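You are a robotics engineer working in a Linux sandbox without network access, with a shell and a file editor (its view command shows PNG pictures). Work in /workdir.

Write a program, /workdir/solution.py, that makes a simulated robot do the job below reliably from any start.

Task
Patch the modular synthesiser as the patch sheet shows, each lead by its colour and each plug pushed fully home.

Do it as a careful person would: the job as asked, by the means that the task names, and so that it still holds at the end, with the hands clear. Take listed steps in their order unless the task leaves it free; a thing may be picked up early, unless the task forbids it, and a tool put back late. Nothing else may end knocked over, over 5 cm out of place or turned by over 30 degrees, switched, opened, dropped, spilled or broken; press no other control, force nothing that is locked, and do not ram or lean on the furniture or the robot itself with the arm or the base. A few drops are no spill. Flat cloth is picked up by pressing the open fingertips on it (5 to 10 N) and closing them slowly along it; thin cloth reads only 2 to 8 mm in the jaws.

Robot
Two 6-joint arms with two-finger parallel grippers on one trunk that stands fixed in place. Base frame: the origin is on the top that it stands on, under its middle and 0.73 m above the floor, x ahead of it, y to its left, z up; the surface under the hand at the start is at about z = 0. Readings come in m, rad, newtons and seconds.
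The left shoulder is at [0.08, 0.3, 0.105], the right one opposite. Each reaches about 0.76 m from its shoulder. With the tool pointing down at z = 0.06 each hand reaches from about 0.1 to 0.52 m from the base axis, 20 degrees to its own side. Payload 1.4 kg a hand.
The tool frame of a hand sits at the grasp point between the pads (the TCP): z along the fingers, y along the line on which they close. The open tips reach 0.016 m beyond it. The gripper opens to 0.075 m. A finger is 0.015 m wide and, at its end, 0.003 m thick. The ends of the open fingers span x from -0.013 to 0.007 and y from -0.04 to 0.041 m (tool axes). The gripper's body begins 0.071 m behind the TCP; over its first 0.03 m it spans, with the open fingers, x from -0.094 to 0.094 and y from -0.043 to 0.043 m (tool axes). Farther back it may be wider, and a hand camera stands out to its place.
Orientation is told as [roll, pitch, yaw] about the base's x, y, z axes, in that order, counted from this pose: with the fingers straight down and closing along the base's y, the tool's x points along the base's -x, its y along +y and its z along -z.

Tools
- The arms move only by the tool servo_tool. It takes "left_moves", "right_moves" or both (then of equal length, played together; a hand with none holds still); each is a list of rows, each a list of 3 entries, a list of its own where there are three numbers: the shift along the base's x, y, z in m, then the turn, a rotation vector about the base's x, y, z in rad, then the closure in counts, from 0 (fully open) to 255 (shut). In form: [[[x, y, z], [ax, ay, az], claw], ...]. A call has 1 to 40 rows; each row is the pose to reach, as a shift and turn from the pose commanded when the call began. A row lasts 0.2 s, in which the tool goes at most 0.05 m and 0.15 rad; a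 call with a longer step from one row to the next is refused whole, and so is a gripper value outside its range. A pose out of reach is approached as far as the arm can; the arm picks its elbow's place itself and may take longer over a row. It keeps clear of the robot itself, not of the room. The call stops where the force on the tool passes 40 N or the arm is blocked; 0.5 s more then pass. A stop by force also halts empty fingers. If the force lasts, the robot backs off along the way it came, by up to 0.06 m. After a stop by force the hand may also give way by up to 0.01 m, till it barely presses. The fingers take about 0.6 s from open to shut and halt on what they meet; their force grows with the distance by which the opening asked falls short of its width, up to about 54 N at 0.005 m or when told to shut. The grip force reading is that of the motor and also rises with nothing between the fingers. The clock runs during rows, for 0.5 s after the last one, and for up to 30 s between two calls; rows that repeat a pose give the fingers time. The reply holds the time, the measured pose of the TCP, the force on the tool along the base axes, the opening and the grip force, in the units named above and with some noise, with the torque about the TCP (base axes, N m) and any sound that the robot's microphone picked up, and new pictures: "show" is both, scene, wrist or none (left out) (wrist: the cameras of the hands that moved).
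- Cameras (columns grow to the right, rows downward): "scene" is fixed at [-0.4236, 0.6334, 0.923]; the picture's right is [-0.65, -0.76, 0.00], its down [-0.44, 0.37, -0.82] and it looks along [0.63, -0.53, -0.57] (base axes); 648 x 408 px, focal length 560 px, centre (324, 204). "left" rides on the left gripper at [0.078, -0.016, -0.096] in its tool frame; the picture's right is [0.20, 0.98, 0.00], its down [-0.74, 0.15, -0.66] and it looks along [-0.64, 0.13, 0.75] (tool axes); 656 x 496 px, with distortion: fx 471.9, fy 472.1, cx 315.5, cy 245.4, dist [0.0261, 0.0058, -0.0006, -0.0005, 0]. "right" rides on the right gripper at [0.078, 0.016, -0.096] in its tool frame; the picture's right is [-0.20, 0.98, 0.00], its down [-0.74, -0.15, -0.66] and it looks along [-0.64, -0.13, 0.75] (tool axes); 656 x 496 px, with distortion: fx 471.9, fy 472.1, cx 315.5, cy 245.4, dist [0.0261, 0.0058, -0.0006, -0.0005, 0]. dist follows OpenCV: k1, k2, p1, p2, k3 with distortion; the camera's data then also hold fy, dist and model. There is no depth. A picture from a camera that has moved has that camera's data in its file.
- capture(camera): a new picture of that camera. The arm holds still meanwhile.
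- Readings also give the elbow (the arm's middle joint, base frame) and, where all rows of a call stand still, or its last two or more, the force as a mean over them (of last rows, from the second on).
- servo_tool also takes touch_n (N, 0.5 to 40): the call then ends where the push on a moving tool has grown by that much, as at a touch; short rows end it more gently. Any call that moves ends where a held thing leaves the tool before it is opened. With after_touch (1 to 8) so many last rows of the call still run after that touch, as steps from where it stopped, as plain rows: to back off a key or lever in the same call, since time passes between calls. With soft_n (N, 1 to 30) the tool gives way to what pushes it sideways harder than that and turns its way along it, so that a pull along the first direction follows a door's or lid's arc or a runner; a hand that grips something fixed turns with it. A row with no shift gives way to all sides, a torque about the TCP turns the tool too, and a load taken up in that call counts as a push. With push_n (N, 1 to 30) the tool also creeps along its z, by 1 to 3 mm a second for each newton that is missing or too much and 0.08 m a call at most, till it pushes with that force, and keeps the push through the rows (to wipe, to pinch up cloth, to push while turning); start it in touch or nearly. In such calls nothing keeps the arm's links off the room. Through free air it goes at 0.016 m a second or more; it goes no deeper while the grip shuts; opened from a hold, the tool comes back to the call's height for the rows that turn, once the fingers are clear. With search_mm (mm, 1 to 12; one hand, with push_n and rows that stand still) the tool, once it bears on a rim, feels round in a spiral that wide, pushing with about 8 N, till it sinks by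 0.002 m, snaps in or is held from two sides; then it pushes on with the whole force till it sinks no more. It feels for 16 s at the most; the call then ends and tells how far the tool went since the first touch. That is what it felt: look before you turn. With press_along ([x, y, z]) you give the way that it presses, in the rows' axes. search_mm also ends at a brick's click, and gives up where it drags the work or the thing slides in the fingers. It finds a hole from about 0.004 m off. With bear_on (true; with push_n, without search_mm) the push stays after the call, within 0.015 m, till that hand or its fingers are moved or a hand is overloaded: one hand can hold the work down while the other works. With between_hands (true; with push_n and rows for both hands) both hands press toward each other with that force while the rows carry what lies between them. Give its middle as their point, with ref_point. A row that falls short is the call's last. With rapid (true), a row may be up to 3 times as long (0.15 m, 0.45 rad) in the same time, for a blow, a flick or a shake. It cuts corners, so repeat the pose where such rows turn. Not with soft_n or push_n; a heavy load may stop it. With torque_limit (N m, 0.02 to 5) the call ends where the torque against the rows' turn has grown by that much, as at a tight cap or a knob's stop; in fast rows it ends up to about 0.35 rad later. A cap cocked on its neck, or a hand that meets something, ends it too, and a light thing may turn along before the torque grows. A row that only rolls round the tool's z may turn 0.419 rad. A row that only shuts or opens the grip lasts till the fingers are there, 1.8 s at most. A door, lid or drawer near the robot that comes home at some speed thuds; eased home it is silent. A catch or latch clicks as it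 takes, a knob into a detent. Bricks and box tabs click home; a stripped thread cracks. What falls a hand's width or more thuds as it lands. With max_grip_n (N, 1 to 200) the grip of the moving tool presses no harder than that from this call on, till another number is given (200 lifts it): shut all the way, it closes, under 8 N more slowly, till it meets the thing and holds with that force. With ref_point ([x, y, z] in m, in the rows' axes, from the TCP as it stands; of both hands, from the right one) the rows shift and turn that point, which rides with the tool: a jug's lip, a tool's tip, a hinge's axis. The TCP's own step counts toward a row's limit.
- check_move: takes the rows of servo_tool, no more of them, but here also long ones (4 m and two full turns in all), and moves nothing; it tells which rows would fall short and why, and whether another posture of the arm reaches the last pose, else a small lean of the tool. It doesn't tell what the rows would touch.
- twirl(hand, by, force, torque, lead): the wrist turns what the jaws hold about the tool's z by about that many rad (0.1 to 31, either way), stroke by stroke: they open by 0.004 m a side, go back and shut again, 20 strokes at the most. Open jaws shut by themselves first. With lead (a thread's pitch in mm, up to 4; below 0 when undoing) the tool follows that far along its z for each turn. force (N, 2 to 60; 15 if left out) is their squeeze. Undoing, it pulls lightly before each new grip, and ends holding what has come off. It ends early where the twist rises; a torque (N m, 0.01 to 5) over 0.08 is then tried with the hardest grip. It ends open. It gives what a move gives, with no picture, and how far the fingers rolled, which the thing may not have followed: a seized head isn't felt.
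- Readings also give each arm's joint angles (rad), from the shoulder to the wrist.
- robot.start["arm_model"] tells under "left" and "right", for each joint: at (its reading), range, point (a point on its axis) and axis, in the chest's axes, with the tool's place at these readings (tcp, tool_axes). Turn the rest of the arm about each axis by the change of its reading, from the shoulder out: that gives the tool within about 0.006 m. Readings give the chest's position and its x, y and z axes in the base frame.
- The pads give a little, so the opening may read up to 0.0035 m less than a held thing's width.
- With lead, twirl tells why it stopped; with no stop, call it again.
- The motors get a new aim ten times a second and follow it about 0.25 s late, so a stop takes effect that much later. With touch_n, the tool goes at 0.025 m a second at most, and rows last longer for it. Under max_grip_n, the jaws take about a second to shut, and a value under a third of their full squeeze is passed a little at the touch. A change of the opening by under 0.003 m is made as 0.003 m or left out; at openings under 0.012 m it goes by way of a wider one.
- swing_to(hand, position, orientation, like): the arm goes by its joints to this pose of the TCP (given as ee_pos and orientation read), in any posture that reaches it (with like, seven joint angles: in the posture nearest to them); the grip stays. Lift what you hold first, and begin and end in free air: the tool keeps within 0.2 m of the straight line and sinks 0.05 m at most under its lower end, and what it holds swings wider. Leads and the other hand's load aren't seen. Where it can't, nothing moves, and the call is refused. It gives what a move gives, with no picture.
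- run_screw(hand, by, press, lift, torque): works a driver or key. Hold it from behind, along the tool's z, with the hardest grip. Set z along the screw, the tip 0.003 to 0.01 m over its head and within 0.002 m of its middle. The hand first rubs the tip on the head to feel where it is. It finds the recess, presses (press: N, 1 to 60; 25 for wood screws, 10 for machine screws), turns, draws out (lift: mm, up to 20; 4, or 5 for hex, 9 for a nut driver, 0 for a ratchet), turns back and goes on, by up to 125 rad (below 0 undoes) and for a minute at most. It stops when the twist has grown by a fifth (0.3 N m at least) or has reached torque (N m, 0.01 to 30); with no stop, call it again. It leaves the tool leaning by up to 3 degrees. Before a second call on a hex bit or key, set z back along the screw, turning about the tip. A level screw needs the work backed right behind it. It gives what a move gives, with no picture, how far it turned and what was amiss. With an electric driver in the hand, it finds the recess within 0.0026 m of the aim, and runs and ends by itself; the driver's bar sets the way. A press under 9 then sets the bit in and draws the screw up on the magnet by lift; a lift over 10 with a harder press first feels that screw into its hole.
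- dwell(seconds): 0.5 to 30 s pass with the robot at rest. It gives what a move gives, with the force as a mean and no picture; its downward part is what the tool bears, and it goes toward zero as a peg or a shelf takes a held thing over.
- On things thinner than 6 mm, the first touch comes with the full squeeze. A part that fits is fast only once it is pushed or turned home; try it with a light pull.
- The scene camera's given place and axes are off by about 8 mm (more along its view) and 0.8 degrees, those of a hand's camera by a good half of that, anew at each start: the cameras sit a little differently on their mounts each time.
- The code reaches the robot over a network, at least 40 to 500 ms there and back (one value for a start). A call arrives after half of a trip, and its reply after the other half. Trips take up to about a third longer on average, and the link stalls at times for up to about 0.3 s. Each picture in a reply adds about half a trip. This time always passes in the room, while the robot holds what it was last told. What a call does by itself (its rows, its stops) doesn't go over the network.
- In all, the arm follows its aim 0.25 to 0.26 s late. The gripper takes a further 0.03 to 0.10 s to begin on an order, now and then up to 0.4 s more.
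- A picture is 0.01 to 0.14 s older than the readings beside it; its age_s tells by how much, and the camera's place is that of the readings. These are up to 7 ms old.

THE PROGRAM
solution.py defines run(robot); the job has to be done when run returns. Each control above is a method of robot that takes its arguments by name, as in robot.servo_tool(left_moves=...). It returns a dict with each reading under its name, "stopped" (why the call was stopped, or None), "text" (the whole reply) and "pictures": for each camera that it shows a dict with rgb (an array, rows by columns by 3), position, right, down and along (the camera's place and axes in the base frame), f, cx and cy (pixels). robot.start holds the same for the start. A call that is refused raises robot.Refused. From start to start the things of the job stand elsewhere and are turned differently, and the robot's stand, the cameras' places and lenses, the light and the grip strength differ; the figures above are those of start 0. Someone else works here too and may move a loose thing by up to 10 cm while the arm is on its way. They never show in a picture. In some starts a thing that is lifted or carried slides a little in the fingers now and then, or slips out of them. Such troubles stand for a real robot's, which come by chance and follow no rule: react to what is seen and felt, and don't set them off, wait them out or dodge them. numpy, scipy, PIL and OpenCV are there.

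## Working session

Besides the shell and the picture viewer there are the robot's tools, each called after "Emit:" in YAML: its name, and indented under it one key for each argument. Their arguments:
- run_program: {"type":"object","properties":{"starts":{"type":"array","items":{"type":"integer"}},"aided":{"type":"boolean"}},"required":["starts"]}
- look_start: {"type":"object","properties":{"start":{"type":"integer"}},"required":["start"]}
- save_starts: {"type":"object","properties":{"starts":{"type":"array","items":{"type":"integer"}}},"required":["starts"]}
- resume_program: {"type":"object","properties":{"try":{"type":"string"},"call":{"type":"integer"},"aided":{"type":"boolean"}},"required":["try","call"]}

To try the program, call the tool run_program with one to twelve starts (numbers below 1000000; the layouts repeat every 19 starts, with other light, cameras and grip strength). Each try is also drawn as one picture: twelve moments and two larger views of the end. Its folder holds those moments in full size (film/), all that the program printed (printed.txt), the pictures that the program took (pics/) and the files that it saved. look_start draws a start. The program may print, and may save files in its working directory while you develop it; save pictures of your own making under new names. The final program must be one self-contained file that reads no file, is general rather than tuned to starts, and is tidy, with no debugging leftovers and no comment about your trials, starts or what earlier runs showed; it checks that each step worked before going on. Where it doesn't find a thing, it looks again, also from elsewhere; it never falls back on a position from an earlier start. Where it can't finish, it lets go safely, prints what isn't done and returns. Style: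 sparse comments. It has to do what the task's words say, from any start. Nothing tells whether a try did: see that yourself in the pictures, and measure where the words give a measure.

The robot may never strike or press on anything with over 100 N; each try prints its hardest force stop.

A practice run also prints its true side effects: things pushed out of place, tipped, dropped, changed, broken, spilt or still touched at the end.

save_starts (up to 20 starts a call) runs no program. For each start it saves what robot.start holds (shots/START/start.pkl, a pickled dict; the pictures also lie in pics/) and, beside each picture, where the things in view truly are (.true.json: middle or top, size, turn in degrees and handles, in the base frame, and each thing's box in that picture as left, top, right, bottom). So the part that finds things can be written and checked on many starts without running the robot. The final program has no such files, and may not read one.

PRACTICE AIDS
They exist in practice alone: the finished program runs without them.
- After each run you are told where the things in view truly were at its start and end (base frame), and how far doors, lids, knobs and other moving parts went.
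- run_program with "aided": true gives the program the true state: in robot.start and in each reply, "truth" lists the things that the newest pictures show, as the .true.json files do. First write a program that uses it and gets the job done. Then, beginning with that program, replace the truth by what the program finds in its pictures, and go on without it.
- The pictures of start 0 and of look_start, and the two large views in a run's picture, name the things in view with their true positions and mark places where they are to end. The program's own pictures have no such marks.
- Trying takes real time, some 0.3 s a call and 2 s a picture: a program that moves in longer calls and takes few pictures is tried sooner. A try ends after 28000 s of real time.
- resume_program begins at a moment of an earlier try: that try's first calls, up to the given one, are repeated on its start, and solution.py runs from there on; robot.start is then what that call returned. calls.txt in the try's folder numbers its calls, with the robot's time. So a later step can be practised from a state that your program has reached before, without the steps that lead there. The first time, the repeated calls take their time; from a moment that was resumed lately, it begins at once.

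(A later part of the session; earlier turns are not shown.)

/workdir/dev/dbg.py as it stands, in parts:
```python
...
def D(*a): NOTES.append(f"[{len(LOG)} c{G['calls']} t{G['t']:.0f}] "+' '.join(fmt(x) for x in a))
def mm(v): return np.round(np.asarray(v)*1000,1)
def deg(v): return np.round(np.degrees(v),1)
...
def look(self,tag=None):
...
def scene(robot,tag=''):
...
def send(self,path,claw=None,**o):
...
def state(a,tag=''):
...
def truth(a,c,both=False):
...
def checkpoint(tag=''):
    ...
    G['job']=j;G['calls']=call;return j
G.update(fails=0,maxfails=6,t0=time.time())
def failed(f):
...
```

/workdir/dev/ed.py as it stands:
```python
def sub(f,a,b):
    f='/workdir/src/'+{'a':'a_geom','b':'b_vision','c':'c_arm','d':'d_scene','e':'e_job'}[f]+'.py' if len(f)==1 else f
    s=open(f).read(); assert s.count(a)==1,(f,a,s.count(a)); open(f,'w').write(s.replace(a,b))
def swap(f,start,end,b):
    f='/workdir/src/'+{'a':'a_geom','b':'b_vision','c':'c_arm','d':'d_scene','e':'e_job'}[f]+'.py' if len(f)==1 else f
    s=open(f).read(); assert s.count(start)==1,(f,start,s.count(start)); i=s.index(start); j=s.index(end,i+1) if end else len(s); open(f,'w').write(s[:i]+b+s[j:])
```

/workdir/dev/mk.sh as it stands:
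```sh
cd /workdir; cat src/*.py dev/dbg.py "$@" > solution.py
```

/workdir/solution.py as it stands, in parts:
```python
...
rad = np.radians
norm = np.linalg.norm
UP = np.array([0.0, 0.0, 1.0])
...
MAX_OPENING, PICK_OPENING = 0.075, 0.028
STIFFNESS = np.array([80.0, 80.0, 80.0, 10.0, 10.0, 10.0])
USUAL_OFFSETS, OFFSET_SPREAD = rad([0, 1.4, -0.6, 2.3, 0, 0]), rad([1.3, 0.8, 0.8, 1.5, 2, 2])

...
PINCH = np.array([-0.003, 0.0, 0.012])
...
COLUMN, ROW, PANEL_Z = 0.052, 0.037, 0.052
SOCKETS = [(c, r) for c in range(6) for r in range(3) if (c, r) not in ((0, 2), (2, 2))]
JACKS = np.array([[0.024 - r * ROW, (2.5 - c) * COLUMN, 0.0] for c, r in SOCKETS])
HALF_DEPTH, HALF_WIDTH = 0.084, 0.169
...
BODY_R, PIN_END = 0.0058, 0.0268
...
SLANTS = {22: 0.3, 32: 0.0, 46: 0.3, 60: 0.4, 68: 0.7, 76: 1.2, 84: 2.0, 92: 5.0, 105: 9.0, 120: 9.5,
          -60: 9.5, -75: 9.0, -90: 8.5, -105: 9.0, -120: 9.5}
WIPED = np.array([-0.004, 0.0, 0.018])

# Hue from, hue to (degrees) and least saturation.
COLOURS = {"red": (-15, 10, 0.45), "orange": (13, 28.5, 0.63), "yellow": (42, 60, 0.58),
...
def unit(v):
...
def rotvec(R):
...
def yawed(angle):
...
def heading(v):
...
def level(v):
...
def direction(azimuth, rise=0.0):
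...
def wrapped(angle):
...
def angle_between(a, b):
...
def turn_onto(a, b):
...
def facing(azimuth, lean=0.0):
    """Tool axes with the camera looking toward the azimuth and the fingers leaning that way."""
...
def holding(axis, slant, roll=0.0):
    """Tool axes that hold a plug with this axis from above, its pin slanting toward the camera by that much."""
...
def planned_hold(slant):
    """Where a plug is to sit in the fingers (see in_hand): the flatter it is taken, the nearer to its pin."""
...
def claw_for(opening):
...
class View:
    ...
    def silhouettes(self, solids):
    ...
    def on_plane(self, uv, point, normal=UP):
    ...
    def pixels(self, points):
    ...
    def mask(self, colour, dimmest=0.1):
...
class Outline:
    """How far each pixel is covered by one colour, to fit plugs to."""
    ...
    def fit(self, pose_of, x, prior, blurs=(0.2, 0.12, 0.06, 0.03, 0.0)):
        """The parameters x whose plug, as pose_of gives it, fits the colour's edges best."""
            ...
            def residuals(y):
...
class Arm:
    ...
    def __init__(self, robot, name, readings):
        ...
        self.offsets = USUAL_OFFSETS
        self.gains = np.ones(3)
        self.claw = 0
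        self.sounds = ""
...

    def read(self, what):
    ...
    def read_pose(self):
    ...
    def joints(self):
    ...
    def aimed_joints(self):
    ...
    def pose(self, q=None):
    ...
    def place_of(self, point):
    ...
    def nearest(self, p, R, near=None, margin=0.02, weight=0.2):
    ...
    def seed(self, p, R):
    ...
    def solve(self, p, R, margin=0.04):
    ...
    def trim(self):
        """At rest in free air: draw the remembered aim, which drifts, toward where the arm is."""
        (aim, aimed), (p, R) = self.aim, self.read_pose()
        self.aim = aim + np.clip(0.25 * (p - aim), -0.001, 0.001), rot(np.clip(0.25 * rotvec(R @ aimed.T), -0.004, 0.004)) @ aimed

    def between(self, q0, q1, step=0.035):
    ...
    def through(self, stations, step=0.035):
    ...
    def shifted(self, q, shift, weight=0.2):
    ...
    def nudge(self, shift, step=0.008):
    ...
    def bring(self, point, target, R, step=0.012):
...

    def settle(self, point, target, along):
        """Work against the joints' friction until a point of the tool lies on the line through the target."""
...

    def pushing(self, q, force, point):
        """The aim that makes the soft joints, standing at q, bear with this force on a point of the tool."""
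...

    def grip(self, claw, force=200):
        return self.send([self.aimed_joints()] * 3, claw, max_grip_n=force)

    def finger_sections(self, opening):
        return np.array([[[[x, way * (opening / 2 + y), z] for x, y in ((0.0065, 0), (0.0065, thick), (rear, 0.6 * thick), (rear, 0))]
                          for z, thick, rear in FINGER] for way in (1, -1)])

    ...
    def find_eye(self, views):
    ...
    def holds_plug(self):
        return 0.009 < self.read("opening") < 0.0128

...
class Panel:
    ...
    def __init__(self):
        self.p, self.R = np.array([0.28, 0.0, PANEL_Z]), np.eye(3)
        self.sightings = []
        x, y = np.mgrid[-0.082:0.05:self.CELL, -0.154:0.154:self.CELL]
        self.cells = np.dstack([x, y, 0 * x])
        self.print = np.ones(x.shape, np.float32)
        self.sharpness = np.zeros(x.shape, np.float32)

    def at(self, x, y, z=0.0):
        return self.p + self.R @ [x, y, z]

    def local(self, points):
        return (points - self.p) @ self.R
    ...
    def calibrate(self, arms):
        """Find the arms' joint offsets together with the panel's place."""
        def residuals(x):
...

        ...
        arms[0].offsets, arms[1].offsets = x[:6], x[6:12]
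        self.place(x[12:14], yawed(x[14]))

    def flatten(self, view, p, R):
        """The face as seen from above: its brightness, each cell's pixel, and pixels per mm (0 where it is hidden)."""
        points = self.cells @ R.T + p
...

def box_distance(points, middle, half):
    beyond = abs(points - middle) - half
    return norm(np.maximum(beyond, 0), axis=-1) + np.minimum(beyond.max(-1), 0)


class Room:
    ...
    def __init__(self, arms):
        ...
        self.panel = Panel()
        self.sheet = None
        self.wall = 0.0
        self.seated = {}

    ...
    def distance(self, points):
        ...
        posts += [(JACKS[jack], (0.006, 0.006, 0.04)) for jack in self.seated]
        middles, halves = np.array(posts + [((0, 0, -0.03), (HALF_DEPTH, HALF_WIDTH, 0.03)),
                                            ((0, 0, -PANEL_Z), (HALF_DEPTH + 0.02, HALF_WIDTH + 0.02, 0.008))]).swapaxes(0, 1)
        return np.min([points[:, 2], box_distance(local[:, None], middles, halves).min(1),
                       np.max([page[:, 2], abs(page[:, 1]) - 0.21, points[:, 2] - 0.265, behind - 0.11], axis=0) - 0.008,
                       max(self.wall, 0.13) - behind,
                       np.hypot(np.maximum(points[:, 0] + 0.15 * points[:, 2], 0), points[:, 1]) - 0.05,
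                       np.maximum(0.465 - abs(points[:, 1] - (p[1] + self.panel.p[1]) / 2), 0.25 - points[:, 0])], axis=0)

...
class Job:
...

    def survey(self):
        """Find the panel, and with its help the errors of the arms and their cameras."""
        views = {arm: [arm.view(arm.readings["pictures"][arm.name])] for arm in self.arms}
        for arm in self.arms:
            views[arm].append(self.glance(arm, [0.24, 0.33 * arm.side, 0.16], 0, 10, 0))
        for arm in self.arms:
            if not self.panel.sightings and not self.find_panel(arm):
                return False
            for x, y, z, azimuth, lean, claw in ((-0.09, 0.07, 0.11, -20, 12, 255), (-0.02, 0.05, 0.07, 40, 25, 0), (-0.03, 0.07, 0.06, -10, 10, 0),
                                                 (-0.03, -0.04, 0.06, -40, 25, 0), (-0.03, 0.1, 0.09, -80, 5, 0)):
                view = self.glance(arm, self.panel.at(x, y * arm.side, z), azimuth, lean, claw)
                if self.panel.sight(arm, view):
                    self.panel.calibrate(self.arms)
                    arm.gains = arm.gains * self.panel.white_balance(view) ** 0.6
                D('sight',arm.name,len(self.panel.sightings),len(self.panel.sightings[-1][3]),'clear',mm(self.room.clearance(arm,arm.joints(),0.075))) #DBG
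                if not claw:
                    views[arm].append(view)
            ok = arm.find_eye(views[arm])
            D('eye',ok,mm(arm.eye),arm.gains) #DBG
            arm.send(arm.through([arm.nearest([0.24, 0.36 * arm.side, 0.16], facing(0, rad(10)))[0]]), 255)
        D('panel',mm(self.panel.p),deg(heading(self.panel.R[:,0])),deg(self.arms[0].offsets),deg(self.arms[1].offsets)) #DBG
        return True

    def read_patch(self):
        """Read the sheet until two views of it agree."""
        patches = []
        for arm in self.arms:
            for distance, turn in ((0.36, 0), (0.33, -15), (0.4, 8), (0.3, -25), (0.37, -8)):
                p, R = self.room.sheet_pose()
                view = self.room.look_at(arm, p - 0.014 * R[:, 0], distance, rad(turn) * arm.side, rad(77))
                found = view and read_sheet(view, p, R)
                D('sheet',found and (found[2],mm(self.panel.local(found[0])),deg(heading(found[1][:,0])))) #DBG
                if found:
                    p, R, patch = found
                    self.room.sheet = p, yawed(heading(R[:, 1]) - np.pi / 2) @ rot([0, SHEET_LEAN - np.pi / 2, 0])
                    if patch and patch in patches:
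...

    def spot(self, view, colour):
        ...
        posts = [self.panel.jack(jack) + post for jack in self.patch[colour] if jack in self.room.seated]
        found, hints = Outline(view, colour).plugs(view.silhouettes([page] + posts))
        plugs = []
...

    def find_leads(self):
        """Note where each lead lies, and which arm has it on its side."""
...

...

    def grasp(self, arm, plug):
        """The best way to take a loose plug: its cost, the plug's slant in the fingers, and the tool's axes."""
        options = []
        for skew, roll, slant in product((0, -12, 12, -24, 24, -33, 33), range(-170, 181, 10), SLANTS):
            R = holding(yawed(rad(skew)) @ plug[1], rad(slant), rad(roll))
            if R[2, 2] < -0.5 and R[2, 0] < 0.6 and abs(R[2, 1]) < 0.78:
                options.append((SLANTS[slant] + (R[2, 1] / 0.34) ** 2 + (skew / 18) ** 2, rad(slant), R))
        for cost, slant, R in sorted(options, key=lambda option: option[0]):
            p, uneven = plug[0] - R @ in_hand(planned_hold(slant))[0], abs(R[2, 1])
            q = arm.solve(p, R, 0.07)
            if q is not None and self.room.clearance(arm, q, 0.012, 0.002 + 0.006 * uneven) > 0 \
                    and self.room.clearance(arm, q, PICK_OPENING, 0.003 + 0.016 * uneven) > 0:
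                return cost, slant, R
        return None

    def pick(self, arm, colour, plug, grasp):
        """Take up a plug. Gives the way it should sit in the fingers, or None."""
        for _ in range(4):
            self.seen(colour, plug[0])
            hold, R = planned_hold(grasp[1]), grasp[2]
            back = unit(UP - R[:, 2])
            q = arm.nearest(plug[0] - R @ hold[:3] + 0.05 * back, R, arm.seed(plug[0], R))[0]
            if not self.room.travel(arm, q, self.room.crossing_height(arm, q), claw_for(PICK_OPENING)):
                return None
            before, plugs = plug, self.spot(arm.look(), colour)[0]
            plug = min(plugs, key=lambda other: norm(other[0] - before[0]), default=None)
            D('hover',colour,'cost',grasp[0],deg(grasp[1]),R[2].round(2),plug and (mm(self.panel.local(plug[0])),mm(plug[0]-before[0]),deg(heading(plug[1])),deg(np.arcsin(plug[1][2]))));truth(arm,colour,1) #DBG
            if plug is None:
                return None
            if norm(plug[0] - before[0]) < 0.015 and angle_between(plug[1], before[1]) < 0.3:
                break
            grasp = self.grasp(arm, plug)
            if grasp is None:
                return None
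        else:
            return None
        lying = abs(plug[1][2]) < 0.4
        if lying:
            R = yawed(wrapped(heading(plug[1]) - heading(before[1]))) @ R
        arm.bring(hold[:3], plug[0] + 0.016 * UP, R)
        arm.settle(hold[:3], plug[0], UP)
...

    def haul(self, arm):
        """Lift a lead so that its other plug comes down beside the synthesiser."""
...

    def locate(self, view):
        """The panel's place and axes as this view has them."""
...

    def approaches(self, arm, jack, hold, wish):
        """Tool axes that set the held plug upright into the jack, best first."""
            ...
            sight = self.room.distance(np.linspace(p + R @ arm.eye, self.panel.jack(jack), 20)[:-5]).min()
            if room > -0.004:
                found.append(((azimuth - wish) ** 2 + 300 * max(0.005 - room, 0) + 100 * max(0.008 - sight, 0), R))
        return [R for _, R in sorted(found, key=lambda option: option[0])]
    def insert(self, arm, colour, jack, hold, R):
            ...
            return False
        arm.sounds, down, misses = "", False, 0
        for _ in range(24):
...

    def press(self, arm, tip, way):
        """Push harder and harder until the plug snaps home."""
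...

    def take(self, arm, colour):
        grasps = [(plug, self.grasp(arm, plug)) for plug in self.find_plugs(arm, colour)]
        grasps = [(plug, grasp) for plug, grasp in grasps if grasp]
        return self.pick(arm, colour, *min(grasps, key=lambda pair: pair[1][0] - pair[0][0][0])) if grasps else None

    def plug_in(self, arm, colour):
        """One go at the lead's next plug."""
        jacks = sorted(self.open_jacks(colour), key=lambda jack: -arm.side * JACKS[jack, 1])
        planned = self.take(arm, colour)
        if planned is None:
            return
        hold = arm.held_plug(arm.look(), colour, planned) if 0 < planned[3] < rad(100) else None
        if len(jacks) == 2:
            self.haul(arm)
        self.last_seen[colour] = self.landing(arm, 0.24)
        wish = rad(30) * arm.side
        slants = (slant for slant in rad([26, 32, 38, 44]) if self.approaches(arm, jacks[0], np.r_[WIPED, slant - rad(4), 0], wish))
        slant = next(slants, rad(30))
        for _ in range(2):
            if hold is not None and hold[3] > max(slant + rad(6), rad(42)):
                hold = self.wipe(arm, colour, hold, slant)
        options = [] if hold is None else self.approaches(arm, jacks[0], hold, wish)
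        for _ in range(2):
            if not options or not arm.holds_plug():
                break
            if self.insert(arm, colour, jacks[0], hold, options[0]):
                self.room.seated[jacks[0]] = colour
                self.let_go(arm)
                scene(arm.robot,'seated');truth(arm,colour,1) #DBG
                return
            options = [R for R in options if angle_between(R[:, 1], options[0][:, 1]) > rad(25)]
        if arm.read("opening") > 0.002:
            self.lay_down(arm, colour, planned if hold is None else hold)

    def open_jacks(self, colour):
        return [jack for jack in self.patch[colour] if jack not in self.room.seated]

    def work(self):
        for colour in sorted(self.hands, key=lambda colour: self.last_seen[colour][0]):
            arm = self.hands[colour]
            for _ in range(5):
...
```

View /workdir/pics/z.png

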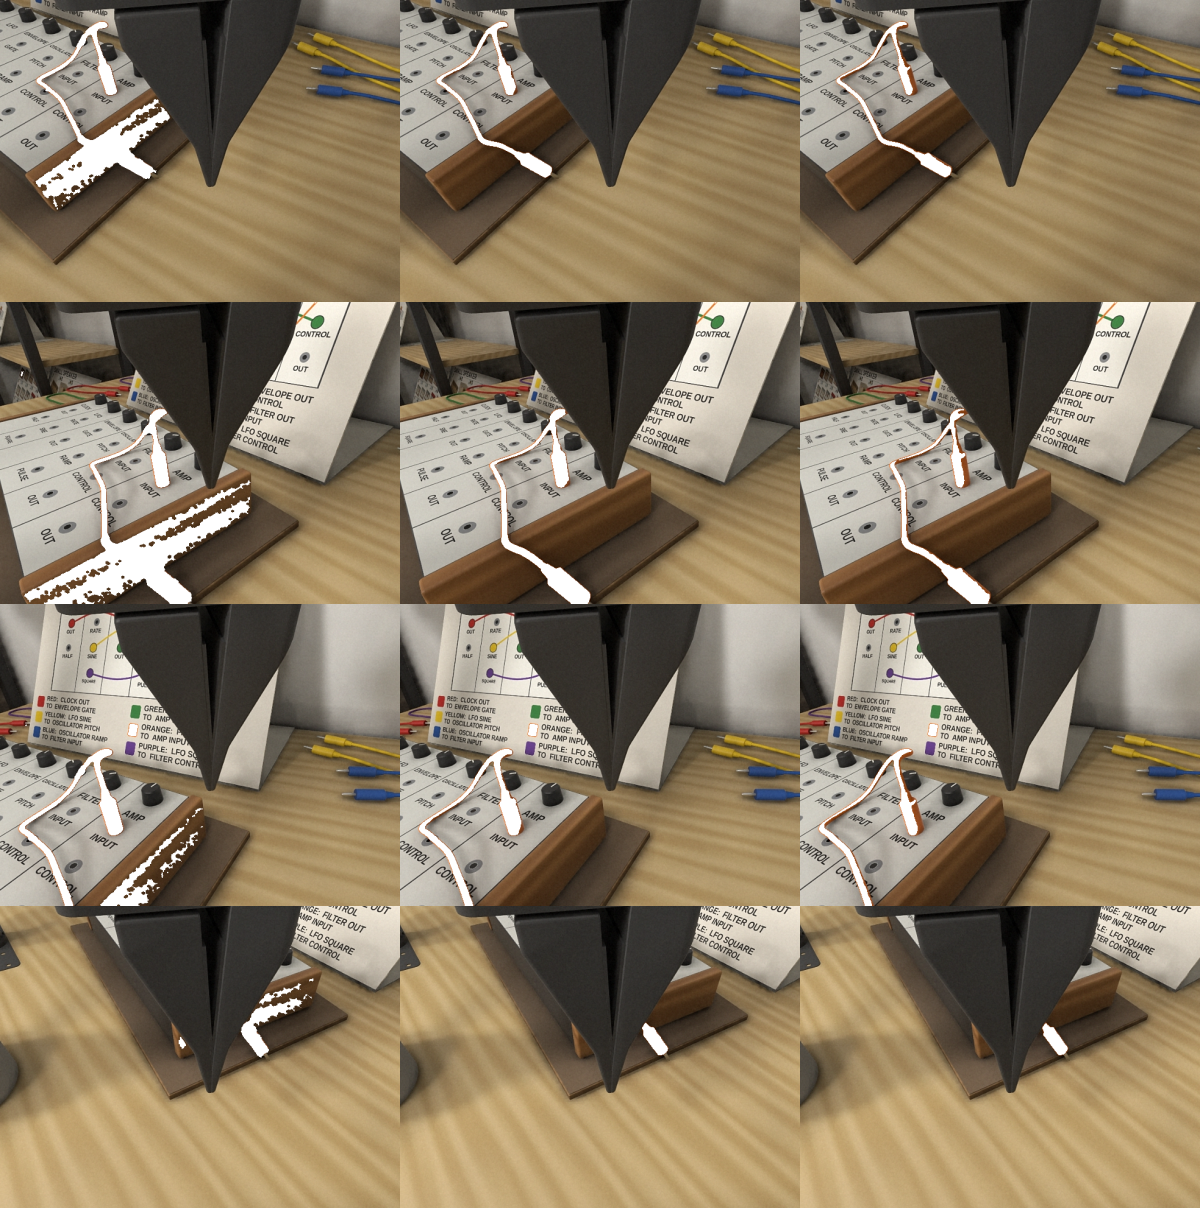

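```bash
cd /workdir; cat > /tmp/e.py <<'E'
exec(open('/workdir/dev/ed.py').read())
sub('a','''USUAL_OFFSETS, OFFSET''','''FRICTION = rad([0.2, 0.5, 0.5, 0.25, 0.4, 0.2])
USUAL_OFFSETS, OFFSET''')
sub('c','''        self.gains = np.ones(3)
''','''        self.drag = np.zeros(6)
        self.gains = np.ones(3)
''')
sub('c','''        (aim, aimed), (p, R) = self.aim, self.read_pose()
''','''        (aim, aimed), (p, R) = self.aim, self.read_pose()
        self.drag = np.zeros(6)
''')
swap('c','    def settle(','    def pushing(','''    def creep(self, shift):
        """A small move, each joint being aimed beyond its goal by as much as friction will hold it back."""
        q = self.joints()
        goal = self.shifted(q, shift)
        lead = self.drag + FRICTION * np.clip((goal - q) / rad(0.1), -1, 1)
        self.send([q + lead, *self.between(q + lead, goal + lead, 0.004)])
        return goal - self.joints()

    def adjust(self, shift):
        """Creep through free air, and learn from what is left over."""
        self.drag = np.clip(self.drag + 0.6 * self.creep(shift), -3 * FRICTION, 3 * FRICTION)

''')
sub('c','(rear, 0.6 * thick), (rear, 0))','(rear, 0.8 * thick), (rear, 0))')
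sub('c','return 0.009 < self.read("opening") < 0.0128','return 0.0095 < self.read("opening") < 0.0128')
sub('c','''    def grip(self, claw, force=200):
        return self.send([self.aimed_joints()] * 3, claw, max_grip_n=force)
''','''    def grip(self, claw, force=200, sink=0.0):
        q = self.aimed_joints()
        return self.send([self.shifted(q, -sink * UP) if sink else q] * 3, claw, max_grip_n=force)
''')
sub('d','''        self.sightings = []
        x, y = np.mgrid[-0.082:0.05:self.CELL, -0.154:0.154:self.CELL]
        self.cells = np.dstack([x, y, 0 * x])
        self.print = np.ones(x.shape, np.float32)
        self.sharpness = np.zeros(x.shape, np.float32)
''','''        x, y = np.mgrid[-0.082:0.05:self.CELL, -0.154:0.154:self.CELL]
        self.cells = np.dstack([x, y, 0 * x])
        self.forget()

    def forget(self):
        self.sightings = []
        self.print = np.ones(self.cells.shape[:2], np.float32)
        self.sharpness = np.zeros_like(self.print)
''')
sub('d','''        """Find the arms' joint offsets together with the panel's place."""''','''        """Find the arms' joint offsets together with the panel's place. Tells whether all sightings fit."""''')
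sub('d','''        self.place(x[12:14], yawed(x[14]))
''','''        self.place(x[12:14], yawed(x[14]))
        D('calib',4*abs(residuals(x)[:-12]).max(),4*abs(residuals(x)[:-12]).mean()) #DBG
        return abs(residuals(x)).max() < 8
''')
sub('d','''

def box_distance(''','''
    def displacement(self, p, R):
        return norm((JACKS @ (R - self.R).T + p - self.p)[:, :2], axis=1).max()

    def confirm(self, view):
        """The place and axes that this view gives the panel, if it is where it was."""
        found = self.track(view, self.p, self.R)
        return found if found and self.displacement(*found) < 0.01 else None


def box_distance(''')
sub('d','''        self.sheet = None
''','''        self.sheet = None
        self.board = self.panel.p, self.panel.R
''')
sub('d','''        middles, halves = np.array(posts + [((0, 0, -0.03), (HALF_DEPTH, HALF_WIDTH, 0.03)),
                                            ((0, 0, -PANEL_Z), (HALF_DEPTH + 0.02, HALF_WIDTH + 0.02, 0.008))]).swapaxes(0, 1)
        return np.min([points[:, 2], box_distance(local[:, None], middles, halves).min(1),
''','''        middles, halves = np.array(posts + [((0, 0, -0.03), (HALF_DEPTH, HALF_WIDTH, 0.03))]).swapaxes(0, 1)
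        return np.min([points[:, 2], box_distance(local[:, None], middles, halves).min(1),
                       box_distance((points - self.board[0]) @ self.board[1], -PANEL_Z * UP, [HALF_DEPTH + 0.02, HALF_WIDTH + 0.02, 0.008]),
''')
sub('d','(p[1] + self.panel.p[1]) / 2','(p[1] + self.board[0][1]) / 2')
swap('e','    def survey(','    def read_patch(','''    def survey(self):
        """Find the panel, and with its help the errors of the arms and their cameras."""
        self.panel.forget()
        views = {arm: [self.glance(arm, [0.24, 0.33 * arm.side, 0.16], 0, 10, 0)] for arm in self.arms}
        for arm in self.arms:
            sighted = 0
            if self.panel.sightings or self.find_panel(arm):
                for x, y, z, azimuth, lean, claw in SURVEY:
                    view = self.glance(arm, self.panel.at(x, y * arm.side, z), azimuth, lean, claw)
                    if self.panel.sight(arm, view):
                        self.panel.calibrate(self.arms)
                        arm.gains = arm.gains * self.panel.white_balance(view) ** 0.6
                        sighted += 1
                    if not claw:
                        views[arm].append(view)
                arm.find_eye(views[arm])
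            D('eye',sighted,mm(arm.eye),arm.gains) #DBG
            arm.send(arm.through([arm.nearest([0.24, 0.36 * arm.side, 0.16], facing(0, rad(10)))[0]]), 255)
            if sighted < 3 or not self.panel.calibrate(self.arms):
                return False
        self.room.board = self.panel.p, self.panel.R
        D('panel',mm(self.panel.p),deg(heading(self.panel.R[:,0])),deg(self.arms[0].offsets),deg(self.arms[1].offsets)) #DBG
        return True

    def find_panel_again(self, arm):
        for x, y, distance in ((0, 0.07, 0.23), (0, -0.03, 0.27), (-0.08, 0.08, 0.27), (0.07, 0.03, 0.3), (0, 0.16, 0.3)):
            view = self.room.look_at(arm, self.panel.at(x, y * arm.side), distance, -rad(15) * arm.side, rad(25))
            found = view and self.panel.track(view, *self.panel.search(view))
            D('refind',found and mm(found[0]-self.panel.p)) #DBG
            if found:
                self.panel.place(*found)
                return True
        return False

''')
sub('a','''# Hue from''','''# Poses over the panel from which each hand is calibrated: x, y toward its side, z, azimuth, lean and claw.
SURVEY = ((-0.09, 0.07, 0.11, -20, 12, 255), (-0.02, 0.05, 0.07, 40, 25, 0), (-0.03, 0.07, 0.06, -10, 10, 0),
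          (-0.03, -0.04, 0.06, -40, 25, 0), (-0.03, 0.1, 0.09, -80, 5, 0))

# Hue from''')
swap('e','        found, hints = Outline(view','    def find_leads(','''        ignored = view.silhouettes([page] + posts)
        found, hints = Outline(view, colour).plugs(ignored)
        if not found and view.mask(colour).any():
            brightest = np.percentile(view.hsv[..., 2][view.mask(colour) > 0], 99)
            found, more = Outline(view, colour, 0.53 * brightest).plugs(ignored)
            hints = more or hints
        plugs = []
        for centre, axis in found:
            if centre[2] < BODY_R:
                centre = view.on_plane(view.pixels(centre), BODY_R * UP)[0]
            plugs.append((centre, unit(level(axis)) if centre[2] < 0.015 or abs(axis[2]) < 0.22 else axis))
        return plugs, hints

    def spot_again(self, arm, colour, plug):
        return min(self.spot(arm.look(), colour)[0], key=lambda other: norm(other[0] - plug[0]), default=None)

''')
swap('e','    def grasp(','    def haul(','''    def grasp(self, arm, plug):
        """The best way to take a loose plug: its cost, the plug's slant in the fingers, and the tool's axes."""
        options, best = [], None
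        for skew, roll, slant in product((0, -12, 12, -24, 24, -33, 33), range(-170, 181, 10), SLANTS):
            R = holding(yawed(rad(skew)) @ plug[1], rad(slant), rad(roll))
            if R[2, 2] < -0.5 and R[2, 0] < 0.6 and abs(R[2, 1]) < 0.78:
                options.append((SLANTS[slant] + (R[2, 1] / 0.34) ** 2 + (skew / 18) ** 2, rad(slant), R))
        for cost, slant, R in sorted(options, key=lambda option: option[0]):
            if best and cost >= best[0]:
                break
            q, uneven = arm.solve(plug[0] - R @ planned_hold(slant)[:3], R, 0.07), abs(R[2, 1])
            for opening, penalty in ((0.012, np.inf), (PICK_OPENING, 3), (PICK_OPENING + 0.01, 1), (PICK_OPENING + 0.02, 0)):
                if q is None or self.room.clearance(arm, q, opening, 0.003 + (opening / 2 + 0.002) * uneven) < 0:
                    break
                if cost + penalty < (best[0] if best else np.inf):
                    best = cost + penalty, slant, R
        return best

    def hover(self, arm, colour, plug, grasp):
        """Go over the plug and look at it from close by. Gives the plug and the grasp as they are then, or None."""
        for leeway in (0.3, 0.6, 0.9):
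            self.seen(colour, plug[0])
            cost, slant, R = grasp
            p = plug[0] - R @ planned_hold(slant)[:3] + 0.05 * unit(UP - R[:, 2])
            q = arm.nearest(p, R, arm.seed(p, R))[0]
            before = plug
            plug = self.room.travel(arm, q, self.room.crossing_height(arm, q), claw_for(PICK_OPENING)) and self.spot_again(arm, colour, plug)
            D('hover',colour,'cost',grasp[0],deg(grasp[1]),R[2].round(2),plug and (mm(self.panel.local(plug[0])),mm(plug[0]-before[0]),deg(heading(plug[1])),deg(np.arcsin(plug[1][2]))));truth(arm,colour,1) #DBG
            if not plug:
                break
            if norm(plug[0] - before[0]) < 0.015 and angle_between(plug[1], before[1]) < leeway:
                turn = wrapped(heading(plug[1]) - heading(before[1])) if abs(plug[1][2]) < 0.4 else 0
                return plug, (cost, slant, yawed(np.clip(turn, -0.15, 0.15)) @ R)
            grasp = self.grasp(arm, plug)
            if grasp is None:
                break
        return None

    def pick(self, arm, colour, plug, grasp):
        """Take up the plug under the hand. Gives the way it should sit in the fingers, or None."""
        hold, R = planned_hold(grasp[1]), grasp[2]
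        sink = (PICK_OPENING / 2 - BODY_R) * abs(R[2, 1])
        depth = 0.007 if abs(plug[1][2]) < 0.4 else 0.002
        arm.bring(hold[:3], plug[0] + 0.016 * UP, R)
        arm.adjust(plug[0] + 0.012 * UP - arm.place_of(hold[:3]))
        # The hand bears on the springy cable as it comes down, which may shove the plug away.
        for _ in range(3):
            arm.creep(plug[0] + (sink - depth) * UP - arm.place_of(hold[:3]))
            plug = self.spot_again(arm, colour, plug)
            off = plug and plug[0] - arm.place_of(hold[:3])
            D('   low',plug and (mm(off@R),mm(off[2]),deg(np.arcsin(plug[1][2]))),arm.read('contact_force'));truth(arm,colour) #DBG
            if not plug or norm(off) > 0.045 or (abs(off @ plug[1]) < 0.0045 and abs(off @ R[:, 1]) < 0.008 and off[2] > -0.004 - sink):
                break
            arm.creep(0.5 * level(off) + (0.012 if abs(off @ R[:, 1]) > 0.008 else 0.003) * UP)
        arm.grip(255, sink=sink)
        state(arm,'gripped');truth(arm,colour) #DBG
        if 0.002 < arm.read("opening") < 0.0128:
            arm.nudge(0.06 * unit(UP - R[:, 2]), 0.015)
            if arm.read("opening") > 0.002:
                return hold
        self.let_go(arm, PICK_OPENING)
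        return None

''')
swap('e','    def locate(','    def approaches(','''    def measure(self, arm, colour, guess):
        """Hold the plug over the table to see how it sits in the fingers."""
        for azimuth in (50, -10, 85):
            p, R = self.landing(arm, HALF_WIDTH + 0.05) + 0.1 * UP, facing(rad(azimuth) * arm.side)
            q = arm.nearest(p, R, arm.seed(p, R))[0]
            if arm.holds_plug() and self.room.travel(arm, q, self.room.crossing_height(arm, q), step=0.025):
                hold = arm.held_plug(arm.look(), colour, guess)
                if hold is not None:
                    return hold
        return None

    def wipe(self, arm, colour, hold, slant):
        """Swing the lightly held plug toward the fingers' line by stroking its pin against the synthesiser's cheek."""
        def poses(p, R, x, oblique, first):
            azimuth = heading(R[:, 0]) + arm.side * (np.pi / 2 - oblique)
            tilt, last = max(hold[3] - first, rad(35)), (slant - rad(26)) / 1.2 - 0.4 * (oblique - rad(10))
            low = 0.029 * np.cos(tilt) - 0.036
            stations = ((0.045, 0.04, first), (0.04, low, first), (0.029 * np.sin(tilt) - 0.007, low, first),
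                        (0.003, 0.002, first), (-0.005, -0.005, last))
            spot = p + R @ [x, arm.side * HALF_WIDTH, 0]
            return [(spot + out * direction(azimuth) + z * UP - facing(azimuth, lean) @ PINCH, facing(azimuth, lean)) for out, z, lean in stations]

        def possible(way):
            qs = [arm.solve(*pose, 0.06) for pose in poses(self.panel.p, self.panel.R, *way)[1::3]]
            return all(q is not None for q in qs) and self.room.clearance(arm, qs[0]) > 0

        ways = [(x, rad(oblique), np.clip(hold[3] - rad(45), 0, rad(most)))
                for oblique in (5, 12, 20, 28, 36, 45) for most in (20, 13, 5) for x in (0.0, 0.045, -0.045)]
        way = next(filter(possible, ways), None)
        p, R = self.panel.at(-0.05, arm.side * (HALF_WIDTH - 0.03), 0.11), self.panel.R @ facing(rad(12) * arm.side)
        p[0] = max(p[0], 0.17)
        found = way and self.room.travel(arm, arm.nearest(p, R, arm.seed(p, R))[0], 0.12, step=0.025) and self.panel.confirm(arm.look())
        D('wipe',way and (way[0],deg(way[1:])),deg(slant),'found',found and mm(found[0]-self.panel.p)) #DBG
        if not found:
            self.find_panel_again(arm)
            return hold
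        path = [arm.nearest(*pose, arm.seed(*pose))[0] for pose in poses(*found, *way)]
        if arm.send(arm.through([self.room.raised(arm, path[0], 0.15), *path[:2]], 0.025)):
            arm.grip(255, 3)
            arm.send(arm.through(path[2:], 0.005))
        D('   wiped',mm((arm.place_of(PINCH)-found[0])@found[1]-[0,HALF_WIDTH*arm.side,0]),arm.read('contact_force'),arm.read('gripper_force'),arm.read('opening')) #DBG
        arm.send(arm.through([arm.shifted(arm.aimed_joints(), 0.06 * arm.side * self.panel.R[:, 1] + 0.015 * UP)], 0.012), max_grip_n=200)
        guess = np.r_[hold[:3] + WIPED - PINCH - 0.002 * UP, slant + rad(3), 0]
        hold = arm.held_plug(arm.look(), colour, guess)
        return self.measure(arm, colour, guess) if hold is None else hold

''')
sub('e','''            if room > -0.004:
                found.append(((azimuth - wish) ** 2 + 300 * max(0.005 - room, 0) + 100 * max(0.008 - sight, 0), R))''','''            if room > -0.004:
                found.append(((azimuth - wish) ** 2 + 400 * max(0.008 - room, 0) + 100 * max(0.008 - sight, 0), R))''')
swap('e','        arm.sounds, down, misses = ','    def press(','''        arm.sounds, push, misses = "", 0, 0
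        for _ in range(24):
            view = arm.look()
            found = self.panel.confirm(view)
            if not found or not arm.holds_plug() or misses > 3:
                D('   lost',found is None,misses) #DBG
                break
            origin, axes = found
            off = (arm.place_of(tip) - origin) @ axes - JACKS[jack]
            upright = turn_onto(arm.pose()[1] @ axis, -axes[:, 2])
            D('   off',mm(off),'DOWN' if push else '','tilt',deg(norm(rotvec(upright))),'shift',mm(origin+axes@JACKS[jack]-self.panel.jack(jack)),arm.read('contact_force'),deg(arm.drag)) #DBG
            if push and off[2] < -0.0035:
                if self.press(arm, tip, -axes[:, 2]):
                    return True
                arm.look();truth(arm,colour) #DBG
                break
            if push == 6 and norm(off[:2]) < 0.002:
                push = 14
                arm.send(arm.through([arm.pushing(arm.joints(), -push * axes[:, 2], tip)], 0.006))
            elif push:
                # The pin stands on the panel, which shows how far from the camera its end is.
                p, R = arm.pose()
                tip += 0.7 * ((view.on_plane(view.pixels(p + R @ tip), origin, axes[:, 2])[0] - p) @ R - tip)
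                D('   tip',mm(tip));truth(arm,colour) #DBG
                arm.creep(0.007 * UP)
                push, misses = 0, misses + 1
            elif off[2] > 0.013 or norm(rotvec(upright)) > rad(3.5):
                aim, aimed = arm.pose(arm.aimed_joints())
                arm.bring(tip, aim + aimed @ tip - axes @ (off - 0.009 * UP), upright @ aimed, 0.006)
            elif norm(off[:2]) > 0.0012 or off[2] > 0.006:
                arm.adjust(-axes @ (off - 0.0035 * UP))
            else:
                push = 6
                arm.creep(-axes @ (off + 0.004 * UP))
                D('   landed',mm((arm.place_of(tip) - origin) @ axes - JACKS[jack]),arm.read('contact_force')) #DBG
                arm.send(arm.through([arm.pushing(arm.joints() + arm.drag, -push * axes[:, 2], tip)], 0.006))
        arm.send(arm.through([arm.shifted(arm.joints(), height * UP) for height in (0.02, 0.045)], 0.008))
        if not found:
            self.find_panel_again(arm)
        return False

''')
swap('e','    def take(','    def open_jacks(','''    def take(self, arm, colour):
        grasps = [(plug, self.grasp(arm, plug)) for plug in self.find_plugs(arm, colour)]
        best = min((pair for pair in grasps if pair[1]), key=lambda pair: pair[1][0] - pair[0][0][0], default=None)
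        best = best and self.hover(arm, colour, *best)
        return self.pick(arm, colour, *best) if best else None

    def plug_in(self, arm, colour):
        """One go at the lead's next plug."""
        jacks = self.open_jacks(colour)
        jack = max(jacks, key=lambda jack: arm.side * JACKS[jack, 1])
        planned = self.take(arm, colour)
        if planned is None:
            return False
        usable = 0 < planned[3] < rad(100) and arm.holds_plug()
        hold = arm.held_plug(arm.look(), colour, planned) if usable else None
        if len(jacks) == 2:
            self.haul(arm)
        self.last_seen[colour] = self.landing(arm, 0.24)
        if usable and hold is None:
            hold = self.measure(arm, colour, planned)
        wipes, tried = 0, []
        while hold is not None and len(tried) < 3:
            slants = (slant for slant in rad([26, 32, 38, 44]) if self.approaches(arm, jack, np.r_[WIPED, slant - rad(4), 0]))
            slant = next(slants, rad(30))
            options = self.approaches(arm, jack, hold)
            if wipes < 3 and hold[3] > max(slant + rad(6), rad(42 + 3 * wipes) if options else 0):
                hold, wipes = self.wipe(arm, colour, hold, slant), wipes + 1
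                continue
            if not options or hold[3] > rad(52):
                break
            tried.append(min(options, key=lambda R: sum(angle_between(R[:, 1], other[:, 1]) < rad(15) for other in tried)))
            if self.insert(arm, colour, jack, hold, tried[-1]):
                self.room.seated[jack] = colour
                self.let_go(arm)
                scene(arm.robot,'seated');truth(arm,colour,1) #DBG
                return True
            planned, hold = hold, self.measure(arm, colour, hold)
        if arm.read("opening") > 0.002:
            self.lay_down(arm, colour, planned if hold is None else hold)
        return False

''')
sub('e','def approaches(self, arm, jack, hold, wish):','def approaches(self, arm, jack, hold):')
sub('e','(azimuth - wish) ** 2','(azimuth - rad(30) * arm.side) ** 2')
swap('e','    def work(',None,'''    def order(self):
        """The leads from near to far on each side, those first whose plugs will stand in front of the fewest jacks."""
        waiting = sorted(self.hands, key=lambda colour: self.last_seen[colour][0])
        ordered = []
        while waiting:
            def hidden(colour):
                later = [SOCKETS[jack] for other in waiting if other != colour for jack in self.patch[other]]
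                return sum((SOCKETS[jack][0], SOCKETS[jack][1] - 1) in later for jack in self.patch[colour])

            ordered.append(min({self.hands[colour]: colour for colour in waiting[::-1]}.values(), key=hidden))
            waiting.remove(ordered[-1])
        return ordered

    def work(self):
        for colour in self.order():
            arm = self.hands[colour]
            for _ in range(6):
                if not self.open_jacks(colour):
                    break
                checkpoint(colour);n=len(self.room.seated) #DBG
                if not self.plug_in(arm, colour):
                    self.find_panel_again(arm)
                failed(n==len(self.room.seated)) #DBG
            self.room.park(arm)
        print(len(self.room.seated),'seated;',G['fails'],'fails') #DBG


def run(robot):
    job = Job(robot)
    if any(job.survey() for _ in range(3)) and job.read_patch():
        job.find_leads()
        job.work()
''')
E
python3 /tmp/e.py; cat dev/s.py; sed -i 's/maxfails=6/maxfails=7/' dev/dbg.py; sh dev/mk.sh; python3 -m pyflakes solution.py 2>/dev/null | head; python3 -c "import ast;ast.parse(open('solution.py').read())"
```

```text
import sys,glob,re
# one line for each attempt
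for pat in sys.argv[1:]:
  for d in sorted(glob.glob(f'/workdir/runs/{pat}*')):
    txt=open(d+'/notes.txt').read();print('==',d.split('/')[-1],open(d+'/printed.txt').read().strip()[-200:])
    for part in txt.split('CHECKPOINT')[1:]:
        ls=part.split('\n');o=ls[0].split()[:2];o.append('p'+re.findall(r'\[(\d+) c',part)[0] if re.findall(r'\[(\d+) c',part) else '')
        for l in ls[1:]:
            if '] ' not in l: continue
            b=l.split('] ',1)[1].strip();w=b.split()
            if not w: continue
            n=lambda:[float(x) for x in re.findall(r'-?\d+\.?\d*(?:e-?\d+)?',b.replace('float64',''))]
            if w[0]=='find': o.append('f')
            elif w[0]=='hover': o.append(f'H{n()[1]:.0f}'+('-none' if b.endswith('None') else f'/{n()[0]:.0f}'))
            elif w[0]=='gripped': o.append('g%.1f'%(1000*n()[-2]))
            elif w[0]=='hold': v=n();o.append(f'({v[0]:.0f},{v[2]:.0f},{v[3]:.0f}°'+(f' t{v[-1]:.0f}' if 'true' in b else '')+(f' s{v[5]:.0f}' if v[5]<29 else '')+')')
            elif w[0]=='wipe': o.append('W' if 'None' not in b and 'False' not in b else 'W-nofind')
            elif w[0]=='insert': o.append(f'I{w[2]}az{n()[1]:.0f}')
            elif w[0]=='off': o.append(f'v{n()[2]:.0f}' if 'DOWN' in b else '.')
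            elif w[0]=='press': o.append('p'+w[1])
            elif w[0]=='said': o.append('snap' if 'snap' in b else '<'+b[5:60]+'>')
            elif w[0] in('true','pinch-plug','wiped','tip'): pass
            else: o.append(w[0]+(w[1] if w[0]=='lost' else ''))
        s=' '.join(o).replace(' .','.')
        import os
        if not os.environ.get('F') or 'FAIL' in s or '<' in s: print(s)
```

```bash
cd /workdir; python3 - <<'E'
exec(open('/workdir/dev/ed.py').read())
f='/workdir/dev/s.py'
sub(f,"            elif w[0]=='press': o.append('p'+w[1])\n","""            elif w[0]=='press': o=[x for x in o if not (x[0]=='P' and x is o[-1])]+(['P'+w[1]] if o[-1]!='snap' else [])
            elif w[0]=='low': o.append('l' if 'None' not in b else 'l?')
            elif w[0]=='landed': o.append('@%.1f'%(n()[0]**2+n()[1]**2)**.5)
            elif w[0]=='refind': o.append('R?' if 'None' in b else 'R%.0f'%(n()[0]**2+n()[1]**2)**.5)
""")
sub(f,"        if not os.environ.get('F') or 'FAIL' in s or '<' in s: print(s)","        if not os.environ.get('F') or not s.endswith('OK') or '<' in s or s.count('az')>1: print(s)")
E
```

```text
(no output)
```

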